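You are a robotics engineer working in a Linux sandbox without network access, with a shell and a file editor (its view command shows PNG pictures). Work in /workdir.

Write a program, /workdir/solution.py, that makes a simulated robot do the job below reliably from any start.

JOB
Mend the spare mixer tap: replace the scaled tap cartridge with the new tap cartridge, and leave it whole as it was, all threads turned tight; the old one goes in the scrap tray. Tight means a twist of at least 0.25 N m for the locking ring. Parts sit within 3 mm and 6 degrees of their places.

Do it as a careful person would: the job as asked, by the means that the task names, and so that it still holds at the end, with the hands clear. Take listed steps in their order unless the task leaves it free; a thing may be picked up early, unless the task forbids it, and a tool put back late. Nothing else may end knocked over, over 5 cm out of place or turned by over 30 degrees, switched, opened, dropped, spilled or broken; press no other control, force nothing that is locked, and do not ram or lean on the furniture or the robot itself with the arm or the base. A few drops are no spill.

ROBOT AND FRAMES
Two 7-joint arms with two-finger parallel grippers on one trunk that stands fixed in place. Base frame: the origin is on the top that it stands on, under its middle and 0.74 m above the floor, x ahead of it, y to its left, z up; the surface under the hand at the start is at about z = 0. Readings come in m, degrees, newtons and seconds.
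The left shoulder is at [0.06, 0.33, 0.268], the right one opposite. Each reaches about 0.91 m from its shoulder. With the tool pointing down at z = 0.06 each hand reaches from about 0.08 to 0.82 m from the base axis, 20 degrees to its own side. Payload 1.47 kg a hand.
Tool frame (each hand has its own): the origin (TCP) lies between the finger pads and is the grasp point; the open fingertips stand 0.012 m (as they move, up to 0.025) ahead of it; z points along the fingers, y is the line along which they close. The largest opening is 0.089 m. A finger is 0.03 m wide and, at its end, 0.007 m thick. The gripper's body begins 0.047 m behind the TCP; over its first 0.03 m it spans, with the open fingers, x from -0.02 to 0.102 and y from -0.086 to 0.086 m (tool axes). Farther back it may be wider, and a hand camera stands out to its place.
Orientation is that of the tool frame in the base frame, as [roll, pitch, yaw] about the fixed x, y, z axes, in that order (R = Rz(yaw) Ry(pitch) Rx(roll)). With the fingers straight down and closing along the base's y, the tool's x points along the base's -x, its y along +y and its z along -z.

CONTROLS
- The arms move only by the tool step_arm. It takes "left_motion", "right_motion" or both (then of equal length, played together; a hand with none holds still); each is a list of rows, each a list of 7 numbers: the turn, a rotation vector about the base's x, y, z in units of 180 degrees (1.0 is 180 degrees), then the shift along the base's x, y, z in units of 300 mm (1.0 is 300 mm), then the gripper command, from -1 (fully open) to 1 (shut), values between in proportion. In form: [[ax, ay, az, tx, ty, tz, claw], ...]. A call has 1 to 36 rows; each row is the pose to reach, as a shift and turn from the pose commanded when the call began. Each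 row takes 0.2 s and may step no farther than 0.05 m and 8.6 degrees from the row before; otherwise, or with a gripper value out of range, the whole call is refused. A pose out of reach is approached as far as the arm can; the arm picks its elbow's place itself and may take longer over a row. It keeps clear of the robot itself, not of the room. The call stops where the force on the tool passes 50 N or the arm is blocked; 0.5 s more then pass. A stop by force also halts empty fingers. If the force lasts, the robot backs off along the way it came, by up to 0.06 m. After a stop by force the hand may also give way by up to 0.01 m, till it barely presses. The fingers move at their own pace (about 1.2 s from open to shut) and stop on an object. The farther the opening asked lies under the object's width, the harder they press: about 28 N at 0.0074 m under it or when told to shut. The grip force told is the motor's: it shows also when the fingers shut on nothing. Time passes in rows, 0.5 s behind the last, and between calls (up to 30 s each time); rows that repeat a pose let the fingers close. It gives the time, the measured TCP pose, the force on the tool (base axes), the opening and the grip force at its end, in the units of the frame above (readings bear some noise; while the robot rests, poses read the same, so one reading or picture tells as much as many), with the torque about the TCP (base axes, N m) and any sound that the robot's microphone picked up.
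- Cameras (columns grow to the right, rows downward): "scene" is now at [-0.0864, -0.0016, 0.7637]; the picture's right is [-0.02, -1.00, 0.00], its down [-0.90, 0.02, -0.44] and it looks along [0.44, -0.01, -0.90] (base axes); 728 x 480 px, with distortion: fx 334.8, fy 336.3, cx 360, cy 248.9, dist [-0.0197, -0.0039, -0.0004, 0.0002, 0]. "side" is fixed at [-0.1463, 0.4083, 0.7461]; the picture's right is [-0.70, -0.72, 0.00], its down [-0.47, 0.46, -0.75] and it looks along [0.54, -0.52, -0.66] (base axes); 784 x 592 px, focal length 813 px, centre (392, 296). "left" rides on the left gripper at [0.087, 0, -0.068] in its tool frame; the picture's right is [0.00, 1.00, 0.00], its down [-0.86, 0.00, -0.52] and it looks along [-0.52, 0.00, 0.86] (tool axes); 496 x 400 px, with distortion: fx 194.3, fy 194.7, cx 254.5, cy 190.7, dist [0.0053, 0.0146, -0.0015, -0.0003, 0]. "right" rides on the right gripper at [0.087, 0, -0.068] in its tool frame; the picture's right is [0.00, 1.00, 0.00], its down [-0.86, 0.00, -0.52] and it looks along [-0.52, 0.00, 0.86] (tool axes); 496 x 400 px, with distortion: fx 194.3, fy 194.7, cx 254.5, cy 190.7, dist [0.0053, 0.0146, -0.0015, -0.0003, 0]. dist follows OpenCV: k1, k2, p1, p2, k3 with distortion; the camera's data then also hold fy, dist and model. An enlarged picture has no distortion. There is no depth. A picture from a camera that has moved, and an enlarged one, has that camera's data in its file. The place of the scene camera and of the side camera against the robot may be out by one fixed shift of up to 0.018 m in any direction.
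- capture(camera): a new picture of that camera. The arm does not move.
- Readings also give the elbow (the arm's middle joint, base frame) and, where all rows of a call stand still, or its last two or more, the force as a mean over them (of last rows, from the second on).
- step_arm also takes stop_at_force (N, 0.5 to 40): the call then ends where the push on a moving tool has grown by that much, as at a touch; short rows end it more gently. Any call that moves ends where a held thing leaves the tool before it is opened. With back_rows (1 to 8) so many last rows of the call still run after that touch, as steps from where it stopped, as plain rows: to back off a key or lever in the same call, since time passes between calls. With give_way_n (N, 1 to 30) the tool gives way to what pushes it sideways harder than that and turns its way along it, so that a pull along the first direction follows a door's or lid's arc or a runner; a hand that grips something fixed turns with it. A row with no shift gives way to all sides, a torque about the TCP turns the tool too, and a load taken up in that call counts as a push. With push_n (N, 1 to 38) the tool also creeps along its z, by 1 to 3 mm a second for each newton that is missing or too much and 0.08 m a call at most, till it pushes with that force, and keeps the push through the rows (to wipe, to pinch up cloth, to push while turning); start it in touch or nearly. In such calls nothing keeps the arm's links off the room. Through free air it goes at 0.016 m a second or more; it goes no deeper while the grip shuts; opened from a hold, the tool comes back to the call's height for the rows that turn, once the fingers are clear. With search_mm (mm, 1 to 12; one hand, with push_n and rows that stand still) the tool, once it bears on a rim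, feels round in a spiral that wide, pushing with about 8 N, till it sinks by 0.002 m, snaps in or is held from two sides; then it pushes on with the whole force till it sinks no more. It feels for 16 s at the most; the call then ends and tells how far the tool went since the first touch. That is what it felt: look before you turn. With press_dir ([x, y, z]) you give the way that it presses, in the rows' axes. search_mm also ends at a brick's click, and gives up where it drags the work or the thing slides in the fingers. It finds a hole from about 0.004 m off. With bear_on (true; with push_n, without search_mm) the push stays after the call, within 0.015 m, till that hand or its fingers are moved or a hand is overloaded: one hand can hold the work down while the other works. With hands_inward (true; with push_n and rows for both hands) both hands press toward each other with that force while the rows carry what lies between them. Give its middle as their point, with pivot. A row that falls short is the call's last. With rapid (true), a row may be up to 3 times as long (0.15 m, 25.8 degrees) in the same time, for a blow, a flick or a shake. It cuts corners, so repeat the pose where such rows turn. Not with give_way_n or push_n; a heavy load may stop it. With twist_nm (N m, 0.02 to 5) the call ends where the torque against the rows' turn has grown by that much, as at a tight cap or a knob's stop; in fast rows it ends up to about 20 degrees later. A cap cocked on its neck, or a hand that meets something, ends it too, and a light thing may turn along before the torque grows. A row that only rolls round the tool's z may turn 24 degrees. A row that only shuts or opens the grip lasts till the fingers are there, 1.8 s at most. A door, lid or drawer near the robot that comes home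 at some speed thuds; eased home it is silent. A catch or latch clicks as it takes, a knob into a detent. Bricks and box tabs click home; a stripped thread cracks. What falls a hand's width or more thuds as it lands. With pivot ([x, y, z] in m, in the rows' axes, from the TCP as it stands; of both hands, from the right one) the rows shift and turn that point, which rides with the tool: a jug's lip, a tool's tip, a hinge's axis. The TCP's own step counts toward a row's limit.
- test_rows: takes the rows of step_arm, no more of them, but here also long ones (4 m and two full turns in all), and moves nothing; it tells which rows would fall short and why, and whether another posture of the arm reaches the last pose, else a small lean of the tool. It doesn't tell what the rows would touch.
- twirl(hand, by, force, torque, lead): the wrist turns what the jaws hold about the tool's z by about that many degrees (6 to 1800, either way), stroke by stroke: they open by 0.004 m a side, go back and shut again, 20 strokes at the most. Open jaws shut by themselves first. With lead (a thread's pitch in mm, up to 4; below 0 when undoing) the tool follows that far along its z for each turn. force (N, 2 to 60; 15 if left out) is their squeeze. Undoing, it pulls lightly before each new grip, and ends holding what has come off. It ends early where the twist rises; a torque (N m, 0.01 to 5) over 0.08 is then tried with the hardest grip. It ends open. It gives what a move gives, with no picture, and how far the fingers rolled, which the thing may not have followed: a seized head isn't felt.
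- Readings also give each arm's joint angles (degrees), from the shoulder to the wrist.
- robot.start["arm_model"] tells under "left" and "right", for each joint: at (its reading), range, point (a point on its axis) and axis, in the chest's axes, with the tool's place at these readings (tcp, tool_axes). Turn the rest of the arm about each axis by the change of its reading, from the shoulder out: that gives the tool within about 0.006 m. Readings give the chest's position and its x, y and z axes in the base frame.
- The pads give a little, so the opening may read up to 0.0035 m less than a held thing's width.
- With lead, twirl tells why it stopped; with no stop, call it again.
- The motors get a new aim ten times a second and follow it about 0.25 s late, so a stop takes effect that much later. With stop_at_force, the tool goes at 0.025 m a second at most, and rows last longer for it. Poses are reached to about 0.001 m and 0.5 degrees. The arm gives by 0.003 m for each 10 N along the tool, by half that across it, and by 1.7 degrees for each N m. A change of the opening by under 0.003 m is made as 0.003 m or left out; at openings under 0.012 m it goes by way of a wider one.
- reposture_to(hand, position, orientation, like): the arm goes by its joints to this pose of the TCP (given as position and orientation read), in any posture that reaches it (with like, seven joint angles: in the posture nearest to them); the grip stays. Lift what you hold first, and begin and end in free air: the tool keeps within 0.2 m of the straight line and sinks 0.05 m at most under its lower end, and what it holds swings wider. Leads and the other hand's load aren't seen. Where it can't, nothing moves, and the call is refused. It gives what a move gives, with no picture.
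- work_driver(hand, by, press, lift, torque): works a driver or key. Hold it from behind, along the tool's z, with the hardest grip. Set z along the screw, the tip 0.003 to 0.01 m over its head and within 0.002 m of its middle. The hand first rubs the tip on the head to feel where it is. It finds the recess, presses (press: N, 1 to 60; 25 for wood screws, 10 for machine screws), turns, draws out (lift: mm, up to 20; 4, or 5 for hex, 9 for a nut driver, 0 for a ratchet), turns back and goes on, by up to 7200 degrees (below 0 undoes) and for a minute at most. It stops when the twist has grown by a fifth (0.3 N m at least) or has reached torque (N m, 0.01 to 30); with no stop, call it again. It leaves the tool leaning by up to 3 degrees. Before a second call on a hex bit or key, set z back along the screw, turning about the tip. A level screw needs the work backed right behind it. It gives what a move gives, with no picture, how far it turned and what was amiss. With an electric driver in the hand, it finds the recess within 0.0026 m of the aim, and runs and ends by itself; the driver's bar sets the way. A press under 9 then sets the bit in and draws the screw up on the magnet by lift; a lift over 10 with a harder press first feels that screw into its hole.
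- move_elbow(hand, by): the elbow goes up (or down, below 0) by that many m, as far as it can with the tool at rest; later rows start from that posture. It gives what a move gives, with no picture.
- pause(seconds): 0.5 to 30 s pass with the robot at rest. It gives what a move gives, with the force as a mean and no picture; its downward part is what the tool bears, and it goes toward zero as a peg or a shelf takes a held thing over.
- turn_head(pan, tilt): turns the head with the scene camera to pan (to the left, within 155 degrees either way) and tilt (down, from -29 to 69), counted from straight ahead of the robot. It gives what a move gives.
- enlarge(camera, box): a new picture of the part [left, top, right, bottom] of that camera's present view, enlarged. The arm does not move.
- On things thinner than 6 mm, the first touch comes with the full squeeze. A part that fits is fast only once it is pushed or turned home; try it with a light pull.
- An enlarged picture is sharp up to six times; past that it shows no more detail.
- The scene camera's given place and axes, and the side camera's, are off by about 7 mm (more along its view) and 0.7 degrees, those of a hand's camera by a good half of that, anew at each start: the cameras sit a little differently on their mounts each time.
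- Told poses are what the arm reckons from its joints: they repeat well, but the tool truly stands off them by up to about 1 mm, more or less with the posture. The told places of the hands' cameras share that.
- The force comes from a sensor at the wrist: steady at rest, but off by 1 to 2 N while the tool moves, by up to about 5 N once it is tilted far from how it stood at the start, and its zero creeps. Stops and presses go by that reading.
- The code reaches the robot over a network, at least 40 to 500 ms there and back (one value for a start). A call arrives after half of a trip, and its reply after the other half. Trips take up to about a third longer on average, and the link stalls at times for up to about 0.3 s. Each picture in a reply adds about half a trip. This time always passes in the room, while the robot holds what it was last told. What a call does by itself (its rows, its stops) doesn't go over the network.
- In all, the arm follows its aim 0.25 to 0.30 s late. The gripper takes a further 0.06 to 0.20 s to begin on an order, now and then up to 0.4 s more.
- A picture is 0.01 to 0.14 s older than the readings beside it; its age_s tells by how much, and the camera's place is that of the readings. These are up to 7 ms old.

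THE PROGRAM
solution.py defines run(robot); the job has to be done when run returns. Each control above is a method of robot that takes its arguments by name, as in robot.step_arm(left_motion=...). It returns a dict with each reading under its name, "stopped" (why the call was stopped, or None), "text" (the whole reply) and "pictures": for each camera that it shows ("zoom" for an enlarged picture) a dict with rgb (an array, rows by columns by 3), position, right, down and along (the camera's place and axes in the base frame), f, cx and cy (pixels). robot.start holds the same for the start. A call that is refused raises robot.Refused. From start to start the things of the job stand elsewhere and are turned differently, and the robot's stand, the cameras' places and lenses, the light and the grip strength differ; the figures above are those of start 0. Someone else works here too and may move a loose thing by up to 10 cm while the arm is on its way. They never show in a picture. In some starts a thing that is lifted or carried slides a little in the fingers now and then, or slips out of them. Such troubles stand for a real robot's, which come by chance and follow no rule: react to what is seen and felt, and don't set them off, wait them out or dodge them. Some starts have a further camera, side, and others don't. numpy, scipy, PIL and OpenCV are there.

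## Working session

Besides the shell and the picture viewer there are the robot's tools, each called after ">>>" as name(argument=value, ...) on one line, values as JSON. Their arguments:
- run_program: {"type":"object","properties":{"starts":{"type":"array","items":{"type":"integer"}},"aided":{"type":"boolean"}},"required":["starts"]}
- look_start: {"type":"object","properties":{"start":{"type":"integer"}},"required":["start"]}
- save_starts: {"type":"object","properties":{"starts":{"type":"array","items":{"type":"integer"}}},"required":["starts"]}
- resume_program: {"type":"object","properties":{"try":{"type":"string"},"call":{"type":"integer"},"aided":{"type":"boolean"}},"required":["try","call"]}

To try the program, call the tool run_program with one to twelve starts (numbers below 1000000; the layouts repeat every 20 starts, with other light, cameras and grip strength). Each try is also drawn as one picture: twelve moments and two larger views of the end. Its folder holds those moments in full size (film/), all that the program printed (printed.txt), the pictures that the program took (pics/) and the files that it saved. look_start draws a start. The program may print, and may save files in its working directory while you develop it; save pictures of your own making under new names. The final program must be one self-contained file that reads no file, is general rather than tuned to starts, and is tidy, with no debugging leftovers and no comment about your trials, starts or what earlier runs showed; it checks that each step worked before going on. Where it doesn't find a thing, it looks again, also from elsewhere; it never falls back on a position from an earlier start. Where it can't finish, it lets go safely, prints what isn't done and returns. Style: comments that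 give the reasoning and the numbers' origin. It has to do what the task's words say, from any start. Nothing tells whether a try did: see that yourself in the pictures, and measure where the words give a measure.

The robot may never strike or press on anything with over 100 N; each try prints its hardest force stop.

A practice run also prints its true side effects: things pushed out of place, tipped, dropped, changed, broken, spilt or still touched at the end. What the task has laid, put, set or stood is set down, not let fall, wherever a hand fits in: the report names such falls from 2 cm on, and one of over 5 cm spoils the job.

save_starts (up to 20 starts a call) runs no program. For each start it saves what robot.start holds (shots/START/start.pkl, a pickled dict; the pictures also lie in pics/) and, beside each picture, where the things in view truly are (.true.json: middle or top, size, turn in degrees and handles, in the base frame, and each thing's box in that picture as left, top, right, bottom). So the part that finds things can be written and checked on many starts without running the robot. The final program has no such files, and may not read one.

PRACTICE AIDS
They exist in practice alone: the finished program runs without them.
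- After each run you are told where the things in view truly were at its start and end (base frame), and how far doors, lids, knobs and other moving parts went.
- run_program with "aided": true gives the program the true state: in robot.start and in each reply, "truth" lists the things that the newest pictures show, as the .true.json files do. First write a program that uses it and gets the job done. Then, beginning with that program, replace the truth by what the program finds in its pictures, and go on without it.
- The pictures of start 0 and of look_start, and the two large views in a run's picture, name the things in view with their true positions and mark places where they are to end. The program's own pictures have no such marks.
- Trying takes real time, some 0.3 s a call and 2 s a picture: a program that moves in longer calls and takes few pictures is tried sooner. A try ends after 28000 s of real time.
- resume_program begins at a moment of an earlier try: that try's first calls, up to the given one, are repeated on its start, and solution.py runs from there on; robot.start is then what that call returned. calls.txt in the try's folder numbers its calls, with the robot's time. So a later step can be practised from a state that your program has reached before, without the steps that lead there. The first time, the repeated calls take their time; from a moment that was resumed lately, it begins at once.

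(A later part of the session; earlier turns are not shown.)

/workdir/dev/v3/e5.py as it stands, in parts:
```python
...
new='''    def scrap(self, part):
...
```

View /workdir/runs/050_start97/film.png

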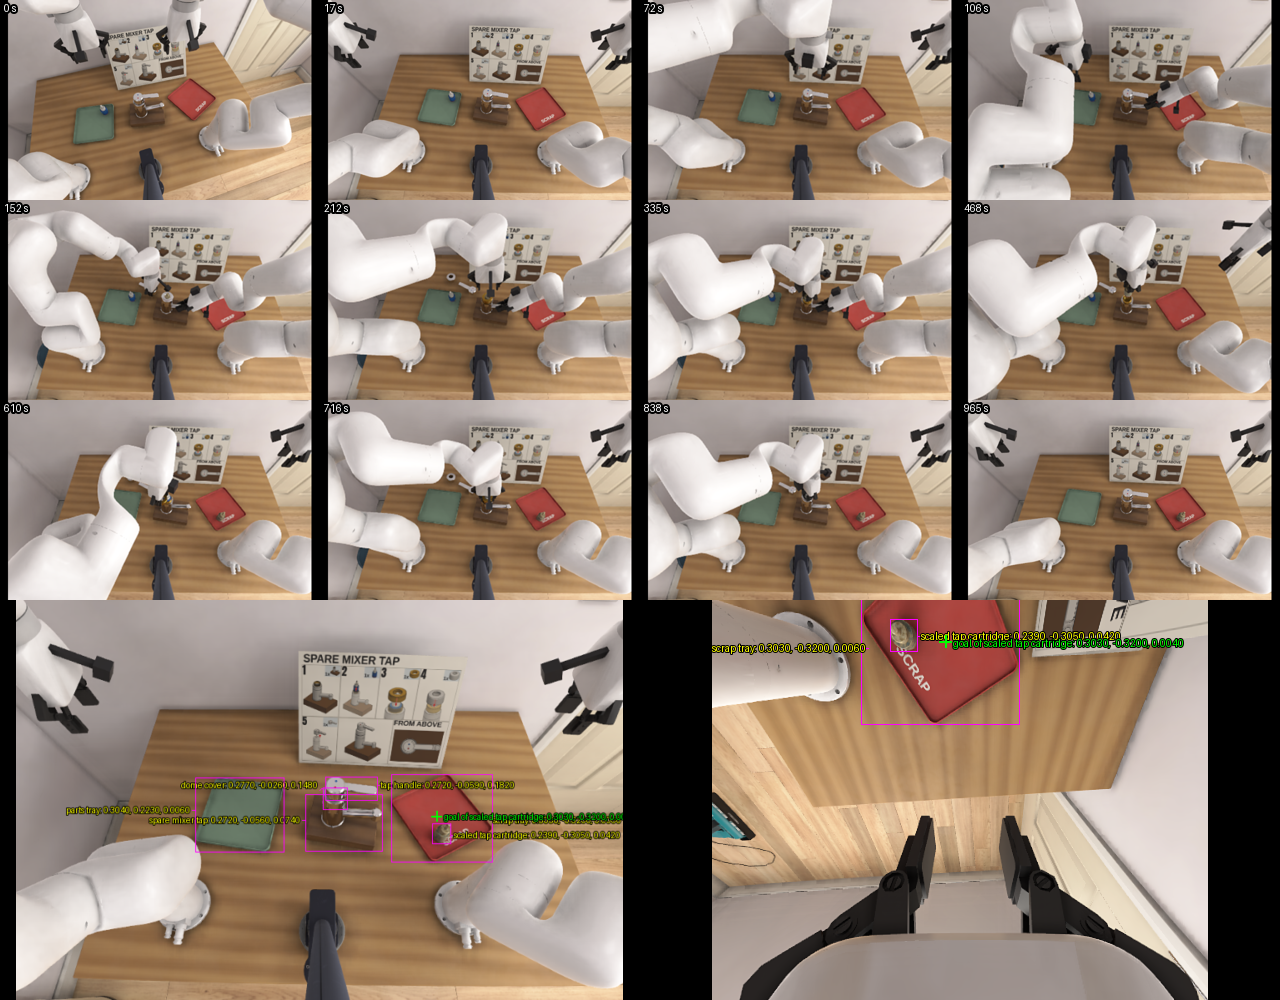

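```bash
cd /workdir/runs; python3 - <<'E'
from PIL import Image, ImageDraw
import glob
ds=sorted(glob.glob('050_*'))
W=430;H=300
out=Image.new('RGB',(W*3,H*4))
for i,d in enumerate(ds):
    f=sorted(glob.glob(d+'/film/11_*'))[0]
    im=Image.open(f).convert('RGB'); w,h=im.size
    c=im.crop((int(w*.22),int(h*.2),int(w*.82),int(h*.83))).resize((W,H),Image.LANCZOS)
    ImageDraw.Draw(c).text((4,4),d,fill=(0,0,0))
    out.paste(c,((i%3)*W,(i//3)*H))
out.save('/workdir/pics/ends050.png'); print(im.size)
E
```

```text
(640, 400)
```

View /workdir/pics/ends050.png

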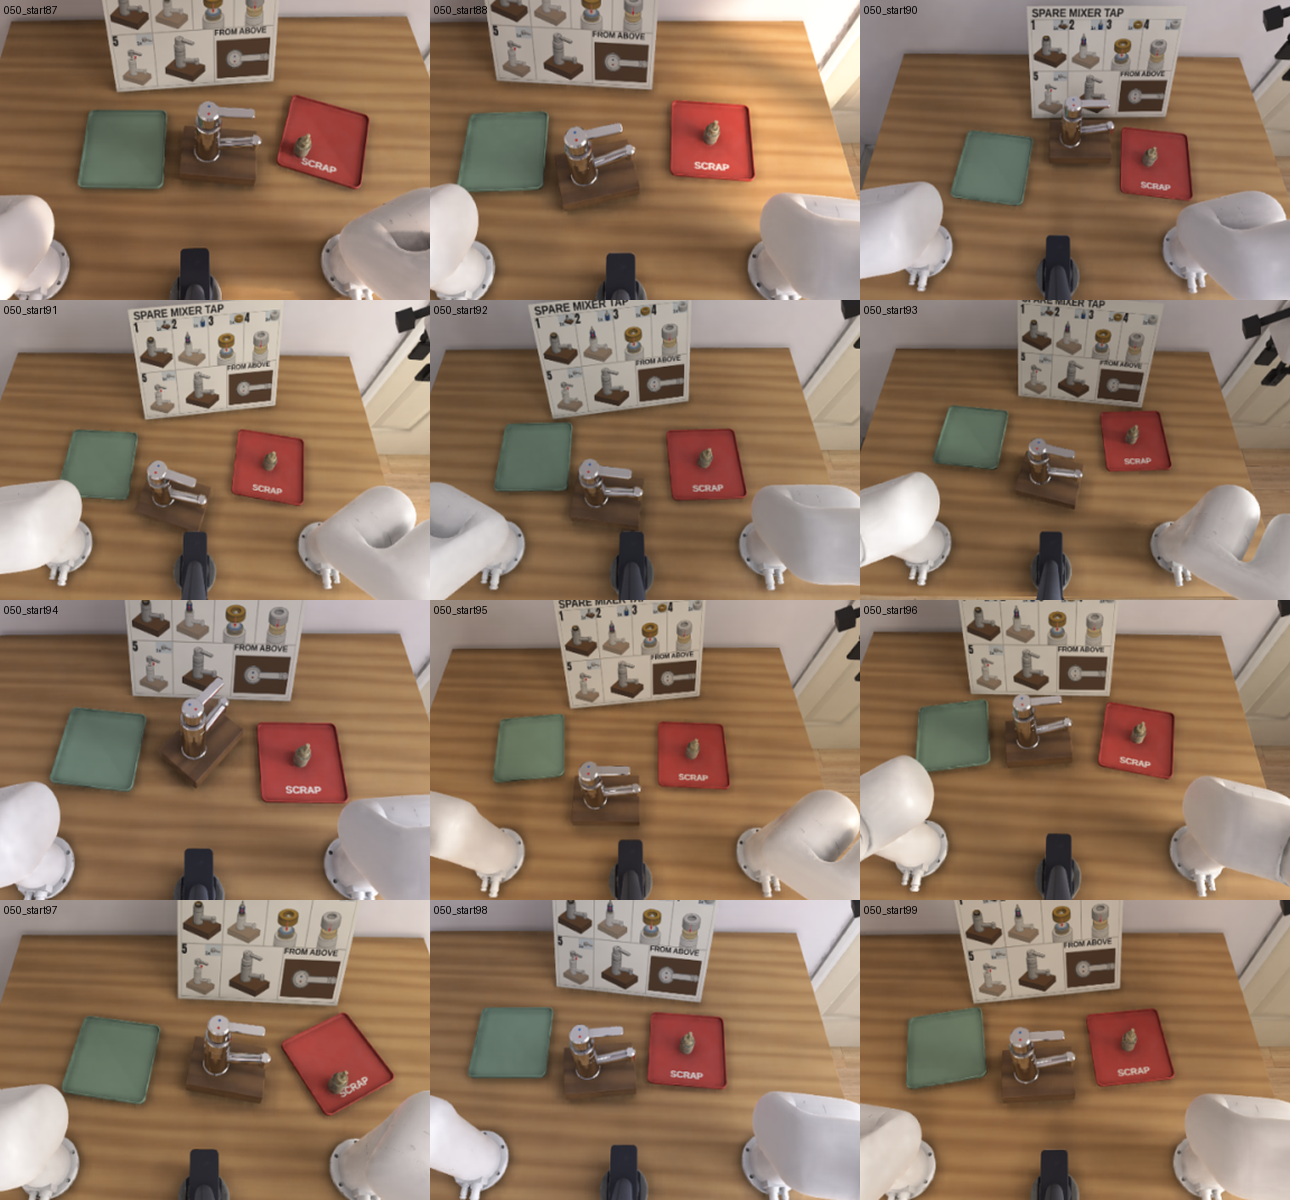

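```bash
cd /workdir; sed -n 1,480p solution.py
```

```text
"""Replace the cartridge of a mixer tap.

The handle, the dome cover, the locking ring and the old cartridge come off in that order, and
the parts go back on in reverse with the new cartridge. The left hand does the work. The right
one holds the loose-standing tap down while parts are pulled off, and helps to turn over a part
that has fallen on its head. Things are found by matching their known shapes to pictures, and
are measured again just before each grip. A step that goes wrong is taken up again from what a
new look shows.
"""
import functools
import heapq
import itertools
import operator
from collections import namedtuple

import cv2
import numpy as np
from scipy import ndimage
from scipy.optimize import least_squares
from scipy.spatial.transform import Rotation


class Mishap(Exception):
    """A step went wrong; it may be tried again after a new look."""


class Failed(Exception):
    """The job cannot go on."""


# ------------------------------------------------------------------ geometry
# Metres and degrees throughout; only the shapes are written in millimetres.

MM = 0.001
AHEAD, LEFT, UP = np.eye(3)
STILL = np.zeros(3)


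def wrap(angle):
    return (angle + 180) % 360 - 180


def heading(azimuth):
    return np.array([np.cos(np.radians(azimuth)), np.sin(np.radians(azimuth)), 0])


def bearing(vector):
    return float(np.degrees(np.arctan2(vector[1], vector[0])))


def length(vectors):
    return np.linalg.norm(vectors, axis=-1)


def apart(a, b):
    """Distance as seen from above."""
    return length((a - b)[..., :2])


def at(xy, z):
    return np.array([xy[0], xy[1], z])


def turn(axis, angle):
    return Rotation.from_rotvec(np.asarray(axis, float) * angle, degrees=True).as_matrix()


def pointing_down(azimuth):
    """Tool axes with the fingers down and the hand camera out toward this azimuth."""
    return np.column_stack([heading(azimuth), heading(azimuth - 90), -UP])


def grid(centre, reach, step):
    """Level square of points round a centre."""
    line = np.arange(-round(reach / step), round(reach / step) + 1) * step
    return centre + np.stack(np.meshgrid(line, line, [0]), -1).reshape(-1, 3)


class Pose:
    """A frame: its axes as columns, and its origin. Called on points, it carries them outward."""

    def __init__(self, rot, pos=STILL):
        self.rot, self.pos = rot, pos

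    def __matmul__(self, other):
        return Pose(self.rot @ other.rot, self.rot @ other.pos + self.pos)

    def __call__(self, points):
        return points @ self.rot.T + self.pos

    def inverse(self):
        return Pose(self.rot.T, -self.pos @ self.rot)

    def shifted(self, shift):
        return Pose(self.rot, self.pos + shift)

    def raised_to(self, height):
        return Pose(self.rot, at(self.pos, max(height, self.pos[2])))

    def turn_to(self, other):
        """Rotation vector, in the outer frame, that gives this frame the other's axes."""
        return Rotation.from_matrix(other.rot @ self.rot.T).as_rotvec(degrees=True)

    def is_near(self, other, distance, angle):
        return length(other.pos - self.pos) < distance and length(self.turn_to(other)) < angle

    @property
    def yaw(self):
        return bearing(self.rot[:, 0])

    @property
    def tilt(self):
        """Angle between the z axis and straight up."""
        return float(np.degrees(np.arccos(np.clip(self.rot[2, 2], -1, 1))))

    @property
    def plain(self):
        """Whether the z axis points straight up, straight down or level."""
        return abs(self.tilt - 90 * round(self.tilt / 90)) < 0.1

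    @property
    def lean(self):
        """Of a tool: the rotation vector that swings its fingers out from straight down."""
        return heading(bearing(self.rot[:, 2]) - 90) * (180 - self.tilt)

    @property
    def plumb_yaw(self):
        """Of a tool: its yaw once the fingers are swung back to straight down."""
        return bearing(turn(self.lean, -1) @ self.rot[:, 0])

    def back(self, distance):
        """Of a tool: drawn back along its fingers."""
        return self.shifted(-distance * self.rot[:, 2])


def upright(pos=STILL, yaw=0.0):
    return Pose(turn(UP, yaw), pos)


def yaws(start, stop, step):
    return [upright(yaw=yaw) for yaw in np.arange(start, stop, step)]


# -------------------------------------------------------------------- shapes
# Sizes are measured in enlarged pictures of the things, and checked against the finger gap.

# Colours as (log red/green, log blue/green, tolerance). Such ratios hardly change with the light.
COLOURS = {
    "green": (-0.16, -0.15, 0.14), "red": (0.90, -0.09, 0.45), "blue": (-0.50, 0.45, 0.50),
    "grey": (0.06, -0.04, 0.17), "brass": (0.27, -0.86, 0.32), "scale": (0.14, -0.26, 0.22),
    "wood": (0.27, -0.42, 0.2),
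}


def circle(r, z, y=0.0, count=12):
    """Points on a level circle."""
    angle = np.arange(count) * 2 * np.pi / count
    return np.column_stack([r * np.cos(angle), y + r * np.sin(angle), np.full(count, z)])


def flank(r, z):
    """Points round an upright cylinder, and its normals there."""
    return circle(r, z, count=24), circle(1, 0, count=24)


class Shape:
    """A rigid thing as a camera sees it: edges, solids and patches of colour."""

    def __init__(self, in_sight=0.4):
        self.in_sight = in_sight    # the share of its edges that a view must show for a full score
        self.edges = []     # (points, tangents, weight): edges fixed on the thing
        self.rods = []      # (start, end, radius, bore, weight): solid, with sides that show as edges
        self.boxes = []     # (low corner, high corner): solid
        self.patches = []   # (colour, points, normals): those on chrome have normals
        self.skins = {}

    def rim(self, r, z, weight=1.0, y=0.0):
        count = int(np.clip(2 * r, 10, 36))
        tangents = np.cross(UP, circle(1, 0, count=count))
        self.edges.append((circle(r, z, y, count) * MM, tangents, weight))
        return self

    def line(self, start, end, weight=1.0):
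        along = np.subtract(end, start)
        points = start + np.linspace(0.06, 0.94, 14)[:, None] * along
        self.edges.append((points * MM, np.tile(along / length(along), (14, 1)), weight))
        return self

    def frame(self, corners, weight=1.0):
        for start, end in zip(corners, np.roll(corners, 1, axis=0)):
            self.line(start, end, weight)
        return self

    def rod(self, start, end, r, weight=1.0, bore=0.0):
        self.rods.append((np.multiply(start, MM), np.multiply(end, MM), r * MM, bore * MM, weight))
        return self

    def wall(self, r, bottom, top, weight=1.0, bore=0.0):
        return self.rod((0, 0, bottom), (0, 0, top), r, weight, bore)

    def box(self, low, high):
        self.boxes.append((np.multiply(low, MM), np.multiply(high, MM)))
        return self

    def patch(self, colour, *points):
        self.patches.append((colour, np.vstack(points) * MM, None))
        return self

    def chrome(self, *faces, colour="grey"):
        """A patch on polished metal, from pairs of points and normals."""
        points, normals = zip(*(np.broadcast_arrays(*face) for face in faces))
        self.patches.append((colour, np.vstack(points) * MM, np.vstack(normals)))
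        return self

    def add(self, other, lift):
        self.edges += [(points + lift, tangents, weight) for points, tangents, weight in other.edges]
        self.rods += [(start + lift, end + lift, *rest) for start, end, *rest in other.rods]
        self.boxes += [(low + lift, high + lift) for low, high in other.boxes]
        self.patches += [(colour, points + lift, normals) for colour, points, normals in other.patches]
        return self

    def middle(self):
        points = np.vstack([edge[0] for edge in self.edges])
        return (points.min(0) + points.max(0)) / 2

    def extent(self):
        return length(np.ptp(np.vstack([edge[0] for edge in self.edges]), axis=0))

    def skin(self, step=0.004):
        """Points on the surfaces of the solids, at most step apart."""
        def spread(low, high):
            return np.linspace(low, high, int(np.ceil(length(np.atleast_1d(high - low)) / step)) + 1)
        if step not in self.skins:
            points = []
            for (low, high), face in itertools.product(self.boxes, range(3)):
                lines = [[a, b] if k == face else spread(a, b) for k, (a, b) in enumerate(zip(low, high))]
                points.append(np.stack(np.meshgrid(*lines), -1).reshape(-1, 3))
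            for start, end, r, bore, _ in self.rods:
                axes = Rotation.align_vectors([end - start], [UP])[0].as_matrix()
                hoop = circle(1, 0, count=int(np.ceil(2 * np.pi * r / step)) + 3) @ axes.T
                points += [middle + hoop * r for middle in spread(start, end)]
                points += [middle + hoop * inner for middle in (start, end) for inner in spread(bore, r)]
            self.skins[step] = np.vstack(points)
        return self.skins[step]

    def resting(self, rot):
        """The pose with these axes that has the middle over the origin and the lowest point at height 0."""
        return Pose(rot, -at(rot @ self.middle, (self.skin() @ rot[2]).min()))

    def touches(self, points, margin):
        """Whether any point comes this near to one of the boxes."""
        return any(((points > low - margin) & (points < high + margin)).all(-1).any() for low, high in self.boxes)

    def outline(self, eye):
        """Edge points, their tangents and weights, with the rods' sides as seen from eye."""
        edges = list(self.edges)
        for start, end, r, _, weight in self.rods:
            axis = (end - start) / length(end - start)
            toward = eye - start - axis * ((eye - start) @ axis)
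            if weight and length(toward) > r:
                graze = np.degrees(np.arccos(r / length(toward)))
                count = int(np.clip(length(end - start) / 0.003, 4, 14))
                middle = start + np.linspace(0.1, 0.9, count)[:, None] * (end - start)
                for side in (graze, -graze):
                    out = turn(axis, side) @ toward * r / length(toward)
                    edges.append((middle + out, np.tile(axis, (count, 1)), weight))
        return (np.vstack([edge[0] for edge in edges]), np.vstack([edge[1] for edge in edges]),
                np.concatenate([np.full(len(edge[0]), edge[2]) for edge in edges]))

    def spots(self, eye, up):
        """(colour, points) of the patches that eye sees. Chrome counts only where it mirrors what is
        above: elsewhere it takes the table's colour."""
        for colour, points, normals in self.patches:
            if normals is not None:
                rays = (eye - points) / length(eye - points)[:, None]
                points = points[2 * (rays * normals).sum(-1) * (normals @ up) - rays @ up > 0.3]
            yield colour, points[~self.hides(points, eye)]

    def hides(self, points, eye):
        """Which points have a solid between them and the eye.

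        Each ray is cut to the stretches that lie inside a solid: one for a box, and for a rod one
        on either side of its bore. The solids are taken a little small, so that they do not hide
        their own edges.
        """
        shrink, rays = 0.2 * MM, eye - points + 1e-9
        stretches = []
        for low, high in self.boxes:
            cuts = np.sort([(low + shrink - points) / rays, (high - shrink - points) / rays], axis=0)
            stretches.append((cuts[0].max(-1), cuts[1].min(-1)))
        for start, end, r, bore, _ in self.rods:
            axis = (end - start) / length(end - start)
            ends = [(start - points) @ axis + shrink, (end - points) @ axis - shrink]
            enter, leave = np.sort(ends / (rays @ axis), axis=0)
            out, across = np.cross(points - start, axis), np.cross(rays, axis)
            rate = (across ** 2).sum(-1)
            nearest = -(out * across).sum(-1) / rate
            outer, inner = (np.sqrt(np.maximum(nearest ** 2 - ((out ** 2).sum(-1) - radius ** 2) / rate, 0))
                            for radius in (r - shrink, bore + shrink))
            for near, far in ((nearest - outer, nearest - inner), (nearest + inner, nearest + outer)):
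                stretches.append((np.maximum(near, enter), np.minimum(far, leave)))
        first = 1.5 * MM / length(rays)
        return np.any([np.maximum(enter, first) < np.minimum(leave, 1) for enter, leave in stretches], axis=0)


def handle_shape():
    """x runs along the lever; the blue dot lies to its left."""
    shape = Shape(0.6).wall(22, 0, 27.4, 0.5).wall(18.6, 27, 31, 0)
    shape.rim(21.7, 0.2, 0.5).rim(22, 27.4).rim(18.6, 31).rim(7.3, 0, 1.5)
    shape.rim(2.5, 31, 2, y=8).rim(2.5, 31, 2, y=-8)
    for half, tip, levels in ((10, 89, (23, 28.4)), (8.5, 87.5, (21.4, 30))):      # the lever is chamfered
        shape.box((18, -half, levels[0]), (tip, half, levels[1]))
        for z in levels:
            shape.line((22, half, z), (86, half, z), 0.7).line((22, -half, z), (86, -half, z), 0.7)
            shape.line((tip, -6, z), (tip, 6, z), 0.3)
    spine = np.linspace((30, 0, 25.7), (82, 0, 25.7), 8)
    shape.chrome((circle(14, 31), UP), (circle(14, 0), -UP), flank(22, 7), flank(22, 17))
    shape.chrome(*[(spine + out, out / length(out)) for out in (10 * LEFT, -10 * LEFT, 4.3 * UP, -4.3 * UP)])
    return shape.chrome(([(0, 8, 31)], UP), colour="blue").chrome(([(0, -8, 31)], UP), colour="red")


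def dome_shape():
    shape = Shape(0.6).wall(27.5, 0, 22.8, 0.5, bore=24.5).wall(26.1, 22, 26, 0, bore=23)
    shape.wall(25, 25.5, 26.5, 0, bore=13.1).wall(21, 25.5, 27.6, 0, bore=13.1)
    shape.rim(27.4, 0.2, 0.6).rim(27.5, 22.8, 0.5).rim(26.1, 26).rim(13.1, 27.6, 1.5).rim(13.1, 25.8)
    return shape.chrome((circle(18, 28), UP), (circle(18, 25), -UP), flank(27.5, 11))


def ring_shape():
    shape = Shape(0.6).wall(24, 0, 16.5, bore=20.6).wall(22, 15, 18, 0, bore=12.6)
    shape.rim(24, 0).rim(24, 16.5, 0.5).rim(23.2, 17.6, 0.5).rim(12.6, 18).rim(20.6, 0).rim(12.6, 15, 0.5)
    return shape.patch("brass", circle(18.5, 18), circle(24, 8), circle(17, 15))


def cartridge_shape(body, head):
    shape = Shape(0.6).wall(16, 0, 2, 0).wall(17.5, 1, 37).wall(12, 36, 52.5).wall(10, 52, 54, 0).wall(4.5, 53, 74.4)
    shape.rim(16, 0).rim(17.5, 1.2, 0.5).rim(17.5, 3.7, 0.7).rim(17.5, 6.2, 0.7).rim(17.5, 37)
    shape.rim(12, 37.5).rim(12, 52.5).rim(11, 54.2).rim(4.5, 74.5, 2).rim(3, 76)
    shape.patch(body, circle(17.5, 15), circle(17.5, 28), circle(15, 37))
    return shape.patch(head, circle(8.5, 54), circle(12, 47))


def body_shape():
    """The bare tap on its block; x runs along the spout."""
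    shape = Shape().box((-60, -60, 0), (115, 60, 37))
    end_piece = Shape().wall(12, 78, 101, 0).wall(8.3, 101, 107, 0).rim(12, 101.5).rim(8.3, 107.3)
    for z, weight in ((37, 1.0), (0, 0.4)):
        shape.frame([(-60, -60, z), (115, -60, z), (115, 60, z), (-60, 60, z)], weight)
    shape.wall(27.5, 37, 132.3, 0.7).wall(20.6, 132, 146.8)
    shape.rim(30, 41, 0.7).rim(27.5, 132.3).rim(20.6, 134).rim(20.6, 146.8).rim(18.5, 147.6)
    shape.rod((27, 0, 78), (100, 0, 94), 11.4).add(end_piece, AHEAD * 0.1045)
    shape.chrome((np.linspace((40, 0, 92.6), (90, 0, 103.6), 8), UP))
    return shape.patch("brass", circle(20.6, 141))


def tray_shape(colour):
    shape = Shape().frame([(100, 100, 12), (100, -100, 12), (-100, -100, 12), (-100, 100, 12)])
    for low, high in ((-100, -93), (93, 100)):
        shape.box((low, -100, 0), (high, 100, 12)).box((-100, low, 0), (100, high, 12))
    return shape.patch(colour, grid(UP * 4, 80, 40))


def leaflet_shape():
    """A board that leans back along y from its foot edge, with its prop behind."""
    shape = Shape().frame([(-210, 0, 0), (210, 0, 0), (210, 135, 265), (-210, 135, 265)])
    for share in np.linspace(0.01, 1, 27):
        shape.box((-210, 135 * share, 265 * share - 10), (210, 193, 265 * share))
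    return shape.patch("grey", [(x, 135 * s, 265 * s) for x in (-195, 0, 195) for s in (0.05, 0.5, 0.95)])


def wall_shape():
    """The line where the table meets the wall; x points into the wall. That counts as 2 cm nearer."""
    shape, along = Shape().box((-20, -900, 895), (150, 900, 900)), range(-500, 500, 100)
    for y in along:
        shape.line((0, y, 0), (0, y + 100, 0))
    return shape.patch("wood", [(-50, y + 50, 0) for y in along]).patch("grey", [(0, y + 50, 60) for y in along])


def posts_shape():
    """The robot's own posts: those of the two arms, and that of the head, which leans back."""
    shape = Shape().wall(45, 0, 60, 0).box((0, -25, 0), (90, 25, 60)).rod((0, 0, 60), (-150, 0, 500), 25, 0)
    return shape.rod((60, 330, 0), (60, 330, 340), 70, 0).rod((60, -330, 0), (60, -330, 340), 70, 0)


def fingertips(gap):
    """How far the fingertips stand ahead of the TCP: they swing forward as they close."""
    return np.interp(gap, [0.024, 0.043, 0.055, 0.073, 0.089], [24.6, 23.4, 21.7, 17.5, 12]) * MM


@functools.cache
def hand_shape(gap, camera=True):
    """The gripper in its tool frame: fingers, knuckles, linkage, body, wrist and camera."""
    half, tip = gap / 2 / MM, fingertips(gap) / MM
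    shape = Shape()
    for side in (1, -1):
        for width, outer, back, front in ((15, 9, -20, tip), (15, 14, -20, tip - 18), (18, 30, -42, tip - 38)):
            low, high = sorted([side * half, side * (half + outer)])
            shape.box((-width, low, back), (width, high, front))
    shape.box((-20, -52 - 0.78 * half, -85), (20, 52 + 0.78 * half, -45)).box((-20, -49, -85), (35, 49, -47))
    shape.box((-35, -49, -160), (35, 49, -85)).box((-54, -16, -115), (-30, 16, -78)).wall(48, -300, -160, 0)
    return shape.box((0, -20, -97), (107, 20, -63)) if camera else shape


@functools.cache
def tap_shape(*parts):
    shape = body_shape()
    for part in parts:
        shape.add(part.shape, UP * part.seat)
    return shape


PARTS_TRAY, SCRAP_TRAY = tray_shape("green"), tray_shape("red")
LEAFLET, POSTS, WALL = leaflet_shape(), posts_shape(), wall_shape()
VEILED_TAP = body_shape().wall(36, 135, 190, 0)     # for when it is not known what lies on top
TRAY_FLOOR, BLOCK_TOP = 0.004, 0.037


# --------------------------------------------------------------------- parts

OPEN = 0.089        # the largest finger gap
SLACK = 0.018       # how much wider than a part the fingers open
CAMERA = np.array([0.087, 0, -0.068])       # in the tool frame

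FITTING, STANDING, CARRYING = range(3)      # what a grip is good for


class Grip(namedtuple("Grip", "pose width use cost")):
    """A tool pose, the finger gap there, what the grip is good for, and how much it is disliked."""

    def moved(self, by, cost=0.0):
        return self._replace(pose=by @ self.pose, cost=self.cost + cost)


@functools.cache
def hand_points(width):
    """Points on the gripper, both shut on this width and, unless that is nil, opened from it."""
    return np.vstack([hand_shape(gap).skin(0.012) for gap in (width, width and min(width + SLACK, OPEN))])


class Part:
    """A part of the tap; its origin is the middle of its bottom.

    width   the finger gap in the square grip from above, with which it is fitted
    reach   height of the TCP in that grip; the fingertips stay 2 to 4 mm clear of the table,
            or of the cartridge's shoulder
    seat    height of the part's bottom on the whole tap
    entry   height of its bottom when it can first touch the tap on its way down
    holds   (point, width, lines to close along), for gripping it when it has fallen
    """

    def __init__(self, name, shape, height, width, reach, seat, entry, holds, is_round=True):
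        self.name, self.shape, self.height, self.width, self.reach = name, shape, height, width, reach
        self.seat, self.entry, self.holds, self.is_round = seat, entry, holds, is_round

    def square_grip(self, azimuth):
        return Grip(Pose(pointing_down(azimuth), UP * self.reach), self.width, FITTING, 0.0)

    def square_grips(self):
        azimuths = range(0, 360, 15) if self.is_round else (0, 180, 15, -15, 165, 195)     # past the lever
        return [self.square_grip(azimuth) for azimuth in azimuths]

    def other_grips(self):
        """From all round each hold, deep and shallow, with the middle or the edge of the pads.

        The part can be stood up from a grip that keeps the hand above its bottom. Failing that, a
        grip from well below, or one on its two faces, leaves its sides free for the other hand.
        """
        grips = []
        for point, width, lines in self.holds:
            for line, angle, depth, aside in itertools.product(lines, range(0, 360, 15), (4, 10, 16), (0, 9, -9)):
                along = turn(line, angle) @ (AHEAD if line[2] else UP)
                rot = np.column_stack([np.cross(line, along), line, along])
                pose = Pose(rot, (point + rot @ (aside, 0, depth)) * MM).back(fingertips(width))
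                skin = pose.inverse()(self.shape.skin(0.006))
                if any(hand_shape(width + more).touches(skin, 0.002) for more in (0.006, SLACK)):
                    continue
```

```bash
cd /workdir; sed -n 480,900p solution.py
```

```text
                    continue
                stands = length(pose.lean) < 50 and pose(hand_points(width))[:, 2].min() > 0.002
                cost = 1.5 + 0.003 * length(pose.lean) if stands else 2.5 + 0.04 * max(0, pose.tilt - 60)
                sight = pose(CAMERA) - self.shape.middle
                cost += 0.6 * (abs(sight[2]) > 0.87 * length(sight))    # seen end-on, its tilt cannot be told
                cost += 0.06 * abs(aside) - 0.02 * depth - 0.35 * abs(line[2])
                grips.append(Grip(pose, width, STANDING if stands else CARRYING, cost))
        return grips

    def levelled(self, pose):
        """The nearest stance that the part keeps on a level top. On its side, the handle dips by 8 degrees."""
        if self.is_round or not 45 < pose.tilt < 135:
            off = (pose.tilt + 45) % 90 - 45
            return self.shape.resting(turn(heading(bearing(pose.rot[:, 2]) - 90), off) @ pose.rot)
        return self.stances([90 * np.sign(pose.rot[2, 1])], [8], [pose.yaw])[0]

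    def stances(self, rolls, pitches=(0,), headings=range(0, 360, 12)):
        """The part rolled about its x axis, pitched and turned, on a floor at height 0."""
        attitudes = itertools.product(rolls, pitches, headings)
        if self.is_round:       # its heading counts only as far as its axis leans over
            counts = np.ceil(24 * np.sin(np.radians(rolls)) + 0.5).clip(0).astype(int)
            attitudes = [(roll, 0, 360 * k / count) for roll, count in zip(rolls, counts) for k in range(count)]
        return [self.shape.resting(Rotation.from_euler("xyz", angles, degrees=True).as_matrix())
                for angles in attitudes]


RADIAL = [heading(azimuth) for azimuth in range(0, 360, 15)]
HANDLE = Part("tap handle", handle_shape(), 0.031, 0.0435, 0.026, 0.166, 0.188, is_round=False,
              holds=[((0, 0, 13), 0.0435, RADIAL), ((0, 0, 15), 0.031, [UP, -UP]),
                     ((44, 0, 26), 0.02, [LEFT, -LEFT]), ((60, 0, 26), 0.02, [LEFT, -LEFT])])
DOME = Part("dome cover", dome_shape(), 0.028, 0.0548, 0.0255, 0.134, 0.156,
            [((0, 0, 11), 0.0548, RADIAL), ((0, 0, 14), 0.0276, [UP, -UP])])
RING = Part("locking ring", ring_shape(), 0.018, 0.0476, 0.0245, 0.137, 0.156,
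            [((0, 0, 8), 0.0476, RADIAL), ((0, 0, 9), 0.018, [UP, -UP])])
OLD, NEW = (Part(name, cartridge_shape(*colours), 0.076, 0.024, 0.065, 0.112, 0.148,
                 [((0, 0, 22), 0.035, RADIAL), ((0, 0, 38), 0.076, [UP, -UP])])
            for name, colours in (("scaled cartridge", ("scale", "scale")), ("new cartridge", ("blue", "grey"))))


# -------------------------------------------------------------------- vision
# A thing is found by laying its shape over a picture: the score is high where the picture has
# edges along the shape's edges and the right colours on its patches. A true match scores 0.4
# to 1, chance stays under 0.3.

Match = namedtuple("Match", "pose score")
NO_MATCH = Match(None, 0.0)
by_score = operator.attrgetter("score")


def sliding(by, yaw=0.0, rise=0.0):
    """The moves, as (shift, turn), by which a standing thing's pose may be off."""
    moves = [(AHEAD * by, STILL), (LEFT * by, STILL)]
    return moves + [(STILL, UP * yaw)] * bool(yaw) + [(UP * rise, STILL)] * bool(rise)


def tumbling(by, angle, axes=(AHEAD, LEFT, UP)):
    """The same for a thing that may lie any way."""
    return sliding(by, rise=by) + [(STILL, axis * angle) for axis in axes]


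class View:
    """An undistorted picture with its camera, and the things known to stand in its way."""

    def __init__(self, name, rgb, f, centre, camera, screens):
        self.name, self.rgb = name, rgb.astype(np.float32)
        self.f, self.centre, self.camera = f, np.array(centre), camera
        self.size = np.array(rgb.shape[1::-1])
        self.screens = [(shape, pose) for shape, pose in screens if self.covers(pose(shape.skin(0.012))).any()]
        self.maps, self.trust = {}, 1       # trust: how much the edges count, pixel by pixel

    def pixels(self, points):
        seen = self.camera.inverse()(points)
        return seen[..., :2] / np.maximum(seen[..., 2:], MM) * self.f + self.centre

    def ground(self):
        """For each pixel, the point where its line of sight meets the plane of the table."""
        plane = (np.dstack(np.meshgrid(*map(np.arange, self.size))) - self.centre) / self.f
        rays = plane @ self.camera.rot.T[:2] + self.camera.rot[:, 2]
        return self.camera.pos - rays * self.camera.pos[2] / np.minimum(rays[..., 2:], -0.01)

    def covers(self, points):
        pixels = self.pixels(points)
        return ((pixels > 2) & (pixels < self.size - 3)).all(-1)

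    def shows(self, points, but=None):
        """Which points are in the picture and not hidden by any thing but this one."""
        shown = self.covers(points)
        for shape, pose in self.screens:
            if shape is not but:
                local = pose.inverse()
                shown &= ~shape.hides(local(points), local(self.camera.pos))
        return shown

    def sample(self, image, points):
        """Values of a picture-sized array at a table of points; 0 outside the picture."""
        return cv2.remap(image, self.pixels(points).astype(np.float32), None, cv2.INTER_LINEAR)

    def hues(self):
        red, green, blue = cv2.split(np.log(cv2.GaussianBlur(self.rgb, (0, 0), 1) + 4))
        return np.dstack([red - green, blue - green])

    def colour(self, name):
        """1 where the picture has this colour, falling to 0 beyond its tolerance."""
        if name not in self.maps:
            off = length(self.hues() - COLOURS[name][:2]) / COLOURS[name][2]
            glare = self.rgb.max(-1) > 250      # a burnt-out pixel may be of any colour
            self.maps[name] = np.maximum(1 / (1 + off ** 4), 0.6 * glare).astype(np.float32)
        return self.maps[name]

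    def edges(self, blur):
        """Edge direction as a doubled angle, so that light-dark and dark-light count alike.

        Strength is taken against the neighbourhood, as chrome gives faint and glaring edges
        side by side. The floor of 0.04 keeps wood grain and picture noise from counting.
        """
        blur = 2 ** (round(2 * np.log2(max(blur, 0.8))) / 2)
        if blur not in self.maps:
            image = cv2.GaussianBlur(np.log(self.rgb + 20), (0, 0), blur)
            image = 2 * image - image.mean(-1, keepdims=True)     # hue counts double
            dy, dx = (slope * blur for slope in np.gradient(image, axis=(0, 1)))
            xx, yy, xy = (dx * dx).sum(-1), (dy * dy).sum(-1), (dx * dy).sum(-1)
            level = 0.3 * (xx + yy) + 1.2 * cv2.GaussianBlur(xx + yy, (0, 0), 2 * blur) + 0.04 ** 2
            self.maps[blur] = np.dstack(np.array([xx - yy, 2 * xy]) * self.trust / level).astype(np.float32)
        return self.maps[blur]

    def scorer(self, shape, pose, grain, judging=True, screened=True):
        """A function that rates poses near this one, with edges blurred to about grain.

        In judging, colours count too, and the scores of unlike poses can be compared.
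        """
        eye = pose.inverse()(self.camera.pos)
        scale = self.f / max(self.camera.inverse()(pose(shape.middle))[2], 0.05)

        def shown(local):
            return (self.shows if screened else self.covers)(pose(local))
        outline = shape.outline(eye)
        points, tangents, weights = (column[~shape.hides(outline[0], eye)] for column in outline)
        pixels, kept = self.pixels(pose(points)), shown(points)
        if kept.sum() < 25:
            return lambda rots, places: np.zeros(len(places))
        if judging:     # edges that fall together in the picture count once
            _, cells, counts = np.unique(pixels // (0.004 * scale) @ (1, 1e4), return_inverse=True, return_counts=True)
            weights = weights / counts[cells]
        # A few edges fit anywhere by chance, so a thing that shows few cannot score high.
        weights = weights * kept / (max(weights[kept].sum(), shape.in_sight * weights.sum()) + 4)
        step = self.pixels(pose(points + tangents * MM)) - pixels
        angle = 2 * np.arctan2(step[:, 1], step[:, 0])
        points, wanted = points[kept], (-np.column_stack([np.cos(angle), np.sin(angle)]) * weights[:, None])[kept]
        edges = self.edges(grain * scale)
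        patches = [(self.colour(name), spots[shown(spots)]) for name, spots in shape.spots(eye, pose.rot[2]) if judging]

        def score(rots, places):
            def placed(local):
                return local @ np.swapaxes(rots, -1, -2) + places[:, None]
            fit = np.einsum("pnk,nk->p", self.sample(edges, placed(points)), wanted)
            hues = [self.sample(image, placed(spots)).mean(1) for image, spots in patches if len(spots)]
            return fit * (0.25 + 0.75 * np.mean(hues, 0) if hues else 0.6)
        return score

    def refine(self, shape, pose, moves, coarse, fine):
        """Best pose nearby: clouds of poses shrink round their best members, on ever sharper edges."""
        random, pivot = np.random.default_rng(0), UP * shape.middle[2]
        moves = np.array([np.r_[shift, spin] for shift, spin in moves], float)
        for grain, width in zip(np.geomspace(coarse, fine, 3), (1, 0.5, 0.25)):
            score = self.scorer(shape, pose, grain, judging=False)
            middle, spread = np.zeros(len(moves)), np.eye(len(moves)) * width ** 2
            for _ in range(2 + len(moves)):
                cloud = random.multivariate_normal(middle, spread, 40 * len(moves))
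                cloud[0] = middle
                rots = Rotation.from_rotvec((cloud @ moves)[:, 3:], degrees=True).as_matrix() @ pose.rot
                places = pose(pivot) - rots @ pivot + (cloud @ moves)[:, :3]
                best = np.argsort(-score(rots, places), kind="stable")[:len(cloud) // 8]
                off = cloud[best] - middle
                middle, spread = cloud[best].mean(0), 0.8 * off.T @ off / len(best) + 0.1 * spread
            pose = Pose(rots[best[0]], places[best[0]])
        return Match(pose, float(self.scorer(shape, pose, fine)(pose.rot, pose.pos[None])[0]))

    def search(self, shape, stances, places, step, moves, fine=0.0003, keep=4, possible=bool):
        """Try every stance shifted to every place (step apart) and refine the best few that are possible.

        The outline changes with the line of sight, so it is drawn anew for each tile of places
        that spans some 15 degrees of the view. Gives the matches, best first.
        """
        places = places[self.covers(places + stances[0](shape.middle))]
        if not len(places):
            return [NO_MATCH]
        span = max(0.09, 0.27 * length(places + stances[0].pos - self.camera.pos).min())
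        tiles = np.unique((places - places.min(0)) // span, axis=0, return_inverse=True)[1].ravel()
        rated = np.zeros((len(stances), len(places)))
        for (row, stance), tile in itertools.product(enumerate(stances), np.unique(tiles)):
            some = places[tiles == tile]
            score = self.scorer(shape, stance.shifted(some.mean(0)), step / 2, screened=not tiles.any())
            rated[row, tiles == tile] = score(stance.rot, some + stance.pos)
        found, rots = [], np.array([stance.rot for stance in stances])
        while len(found) < keep and rated.max() > 0:
            row, column = np.unravel_index(rated.argmax(), rated.shape)
            alike = np.einsum("rij,ij->r", rots, rots[row]) > 2.7      # within 30 degrees
            rated[np.ix_(alike, length(places - places[column]) < 2.5 * step)] = 0
            pose = stances[row].shifted(places[column])
            if possible(pose):
                found.append(self.refine(shape, pose, moves, max(step / 2, fine), fine))
        return sorted(found, key=by_score, reverse=True) or [NO_MATCH]


# --------------------------------------------------------------------- robot

GIVE = np.array([0.15, 0.15, 0.3]) * MM     # how far a hand that points down gives, per newton


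class Rig:
    """The robot, with its latest readings and the sounds heard so far."""

    def __init__(self, robot):
        self.robot, self.readings, self.sounds = robot, robot.start, []

    def call(self, control, **arguments):
        reply = getattr(self.robot, control)(**arguments)
        if "left_position" in reply:
            self.readings = reply
        self.sounds += [line for line in reply["text"].splitlines() if line.startswith("heard")]
        return reply


class Hand:
    """One arm's readings, plain moves and reach."""

    def __init__(self, rig, name):
        self.rig, self.name, self.side = rig, name, 1 if name == "left" else -1
        self.shoulder = np.array([0.06, 0.33 * self.side, 0.268])
        self.asked_gap = self.gap if self.read("finger_force") < 5 else 0.0
        self.tare()

    def read(self, what):
        return self.rig.readings[f"{self.name}_{what}"]

    @property
    def pose(self):
        rot = Rotation.from_euler("xyz", self.read("orientation"), degrees=True).as_matrix()
        return Pose(rot, np.array(self.read("position")))

    @property
    def gap(self):
        return self.read("finger_gap")

    def tare(self):
        """The wrist sensor's zero creeps, so it is taken anew just before each contact."""
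        self.zero = np.r_[self.read("contact_force"), self.read("wrist_torque")]

    @property
    def force(self):
        return self.read("contact_force") - self.zero[:3]

    @property
    def twist(self):
        return self.read("wrist_torque")[2] - self.zero[5]

    def row(self, shift, spin):
        claw = np.clip(1 - 2 * self.asked_gap / OPEN, -1, 1)
        return [float(value) for value in (*np.divide(spin, 180), *np.divide(shift, 0.3), claw)]

    def move(self, shift=STILL, spin=STILL, gap=None, step=0.025, rate=8, rest=0, **stops):
        """Shift and turn, step and rate to a row, then rest some rows. Tells why it stopped."""
        if gap is not None:
            self.asked_gap = gap
        count = int(np.clip(np.ceil(max(length(shift) / step, length(spin) / rate)), 1, 36 - rest))
        shares = np.minimum(np.arange(1, count + rest + 1) / count, 1)
        rows = [self.row(share * shift, share * spin) for share in shares]
        return self.rig.call("step_arm", **{self.name + "_motion": rows}, **stops)["stopped"]

    def go(self, pose, **how):
        return self.move(pose.pos - self.pose.pos, self.pose.turn_to(pose), **how)

    def reposture(self, pose, like):
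        angles = Rotation.from_matrix(pose.rot).as_euler("xyz", degrees=True)
        self.rig.call("reposture_to", hand=self.name, position=list(pose.pos), orientation=list(angles), like=like)

    def settle(self, pose):
        """Work off the last millimetre, which a long move leaves."""
        for _ in range(3):
            if not self.pose.is_near(pose, 0.8 * MM, 0.5):
                self.go(pose, rest=1)

    def yield_and_feed(self, rise):
        """Go up or down a little, and sideways as far as the work pushes the hand."""
        self.move(at(np.clip(self.force, -8, 8) * GIVE, rise), rest=2)
        return self.force[2]

    def load(self, push=0.0):
        """Move till the hand presses down with this force, and with none sideways."""
        for _ in range(6):
            excess = self.force - UP * push
            if length(excess) < 4:
                return
            self.move(np.clip(excess, -14, 14) * GIVE, rest=2)

    def azimuth(self, pos):
        return bearing(pos - self.shoulder)

    def wrist(self, pose):
        """In the arm model the wrist lies 0.247 m behind the TCP and 0.076 m off the tool's axis."""
        return pose(0.076 * heading(bearing(pose.inverse()(self.shoulder))) - 0.247 * UP)

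    def forearm(self, pose):
        """Points under the forearm. It is 0.351 m long, the upper arm 0.298 m, and the elbow is up."""
        wrist = self.wrist(pose)
        span = length(wrist - self.shoulder)
        along = (span ** 2 + 0.298 ** 2 - 0.351 ** 2) / (2 * span)
        elbow = self.shoulder + (wrist - self.shoulder) * along / span + UP * np.sqrt(max(0.298 ** 2 - along ** 2, 0))
        girth = np.vstack([circle(50, 0), circle(35, -35), (0, 0, -50)]) * MM
        return (np.linspace(wrist, elbow, 10)[:, None] + girth).reshape(-1, 3)

    def roll(self, pose):
        """The last joint's angle at a pose, give or take the elbow's swing."""
        return wrap(pose.plumb_yaw - self.azimuth(self.wrist(pose)))

    def strain(self, pose):
        """How ill a pose suits the arm, which spans 0.18 to 0.64 m from shoulder to wrist.

        A tool that leans outward comes in line with the forearm, where the wrist spins wildly.
        """
        roll, span = abs(self.roll(pose)), length(self.wrist(pose) - self.shoulder)
        if roll > 155 or not 0.18 < span < 0.64:
            return np.inf
        outward = pose.rot[:, 2] @ heading(self.azimuth(self.wrist(pose)))
        return 0.0003 * roll + 3 * max(0, 0.24 - span, span - 0.59) + max(0, outward - 0.3)

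    def route(self, start, end, least=1):
        """Poses along a straight line, turning the way round that the last joint allows.

        They are near enough together for a plain turn to lead from each to the next.
        """
        first = self.azimuth(self.wrist(start)) + self.side * self.read("joint angles")[6]
        first += wrap(start.plumb_yaw - first)
        sweep = self.azimuth(self.wrist(end)) + self.roll(end) - first
        piece = 170 if max(length(start.lean), length(end.lean)) < 10 else 60
        shares = np.linspace(0, 1, max(least, int(abs(sweep) // piece) + 1) + 1)[1:]
        return [Pose(turn(start.lean + share * (end.lean - start.lean), 1) @ pointing_down(first + share * sweep),
                     start.pos + share * (end.pos - start.pos)) for share in shares]

    def reaches(self, poses):
        """Whether the arm can go through these poses. Turns add up, also beyond half a turn."""
        rows, last = [], STILL
        for pose in poses:
            spin = self.pose.turn_to(pose)
            other_way = spin * (1 - 360 / max(length(spin), 1e-6))
            last = spin if length(spin - last) < length(other_way - last) else other_way
            rows.append(self.row(pose.pos - self.pose.pos, last))
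        return "every row is in reach" in self.rig.call("test_rows", **{self.name + "_motion": rows})["text"]


class Eyes:
    """Takes views with the scene camera and the left hand's camera."""

    def __init__(self, rig, hand):
        self.rig, self.hand = rig, hand
        self.wide = {name: rig.readings["pictures"][name] for name in ("scene", "left")}
        self.mount = hand.pose.inverse() @ self.told(self.wide["left"])
        self.fix = upright()        # how the hand camera sits against its told pose
        self.head_shift = STILL     # the same for the scene camera, along the table

    @staticmethod
    def told(picture):
        axes = np.column_stack([picture["right"], picture["down"], picture["along"]])
        return Pose(Rotation.from_matrix(axes).as_matrix(), np.array(picture["position"]))

    def view(self, name, picture, rgb, screens):
        camera = self.told(picture) @ self.fix if name == "left" else self.told(picture).shifted(self.head_shift)
        return View(name, rgb, picture["f"], (picture["cx"], picture["cy"]), camera, screens)

    def look(self, name, screens=()):
        picture = self.wide[name] = self.rig.call("capture", camera=name)["pictures"][name]
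        plain = np.array([[picture["f"], 0, picture["cx"]], [0, picture["f"], picture["cy"]], [0, 0, 1]])
        lens = plain.copy()
        lens[1, 1] = picture.get("fy", picture["f"])
        bend = cv2.initUndistortRectifyMap(lens, np.array(picture.get("dist", np.zeros(5)), float), None,
                                           plain, picture["rgb"].shape[1::-1], cv2.CV_32FC1)
        rgb = cv2.remap(picture["rgb"], *bend, cv2.INTER_LINEAR, borderMode=cv2.BORDER_REPLICATE)
        return self.view(name, picture, rgb, screens)

    def zoom(self, name, point, size, screens=()):
        """An enlarged view, about size metres high, round a point."""
        wide = self.wide[name]
        camera = self.hand.pose @ self.mount @ self.fix if name == "left" else self.told(wide).shifted(self.head_shift)
        seen = camera.inverse()(point)
        scale, bounds = wide["f"] / max(seen[2], 0.05), np.array(wide["rgb"].shape[1::-1])
        half = bounds * np.clip(size * scale / bounds[1], 1 / 6, 0.9) / 2     # sharp up to six times
        middle = np.clip(seen[:2] * scale + (wide["cx"], wide["cy"]), half, bounds - half)
        box = [int(value) for value in (*(middle - half), *(middle + half))]
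        picture = self.rig.call("enlarge", camera=name, box=box)["pictures"]["zoom"]
        return self.view(name, picture, picture["rgb"], screens)

    def calibrate(self, sightings):
        """Correct the hand camera's pose so that several (view, pose) of the fitted handle agree.

        The camera is out by about 4 mm and 0.4 degrees, far more than the parts' play allows.
        Gives the tap's pose and the misfit that is left.
        """
        marks = circle(20, 31, count=4) * MM

        def fix(x):
            return Pose(Rotation.from_rotvec(x[3:6], degrees=True).as_matrix(), x[:3] * MM)

        def handle(x):
            return upright(at(x[6:8] * MM, HANDLE.seat), x[8])

        def misfits(x):
            errors = []
            for view, pose in sightings:
                seen = view.camera.inverse()(pose(marks))
                due = (view.camera @ self.fix.inverse() @ fix(x)).inverse()(handle(x)(marks))
                errors.append((due * seen[:, 2:] / due[:, 2:] - seen)[:, :2] / (0.1 * MM))
            return np.r_[np.ravel(errors), x[:3] / 4, x[3:6] / 0.4]
        first = sightings[0][1]
        result = least_squares(misfits, np.r_[np.zeros(6), first.pos[:2] / MM, first.yaw])
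        self.fix = fix(result.x)
        return handle(result.x).shifted(-UP * HANDLE.seat), np.std(result.fun[:-6]) * 0.1 * MM


# --------------------------------------------------------------------- scene

TRAVEL = 0.25           # TCP height at which a held part clears the tap
```

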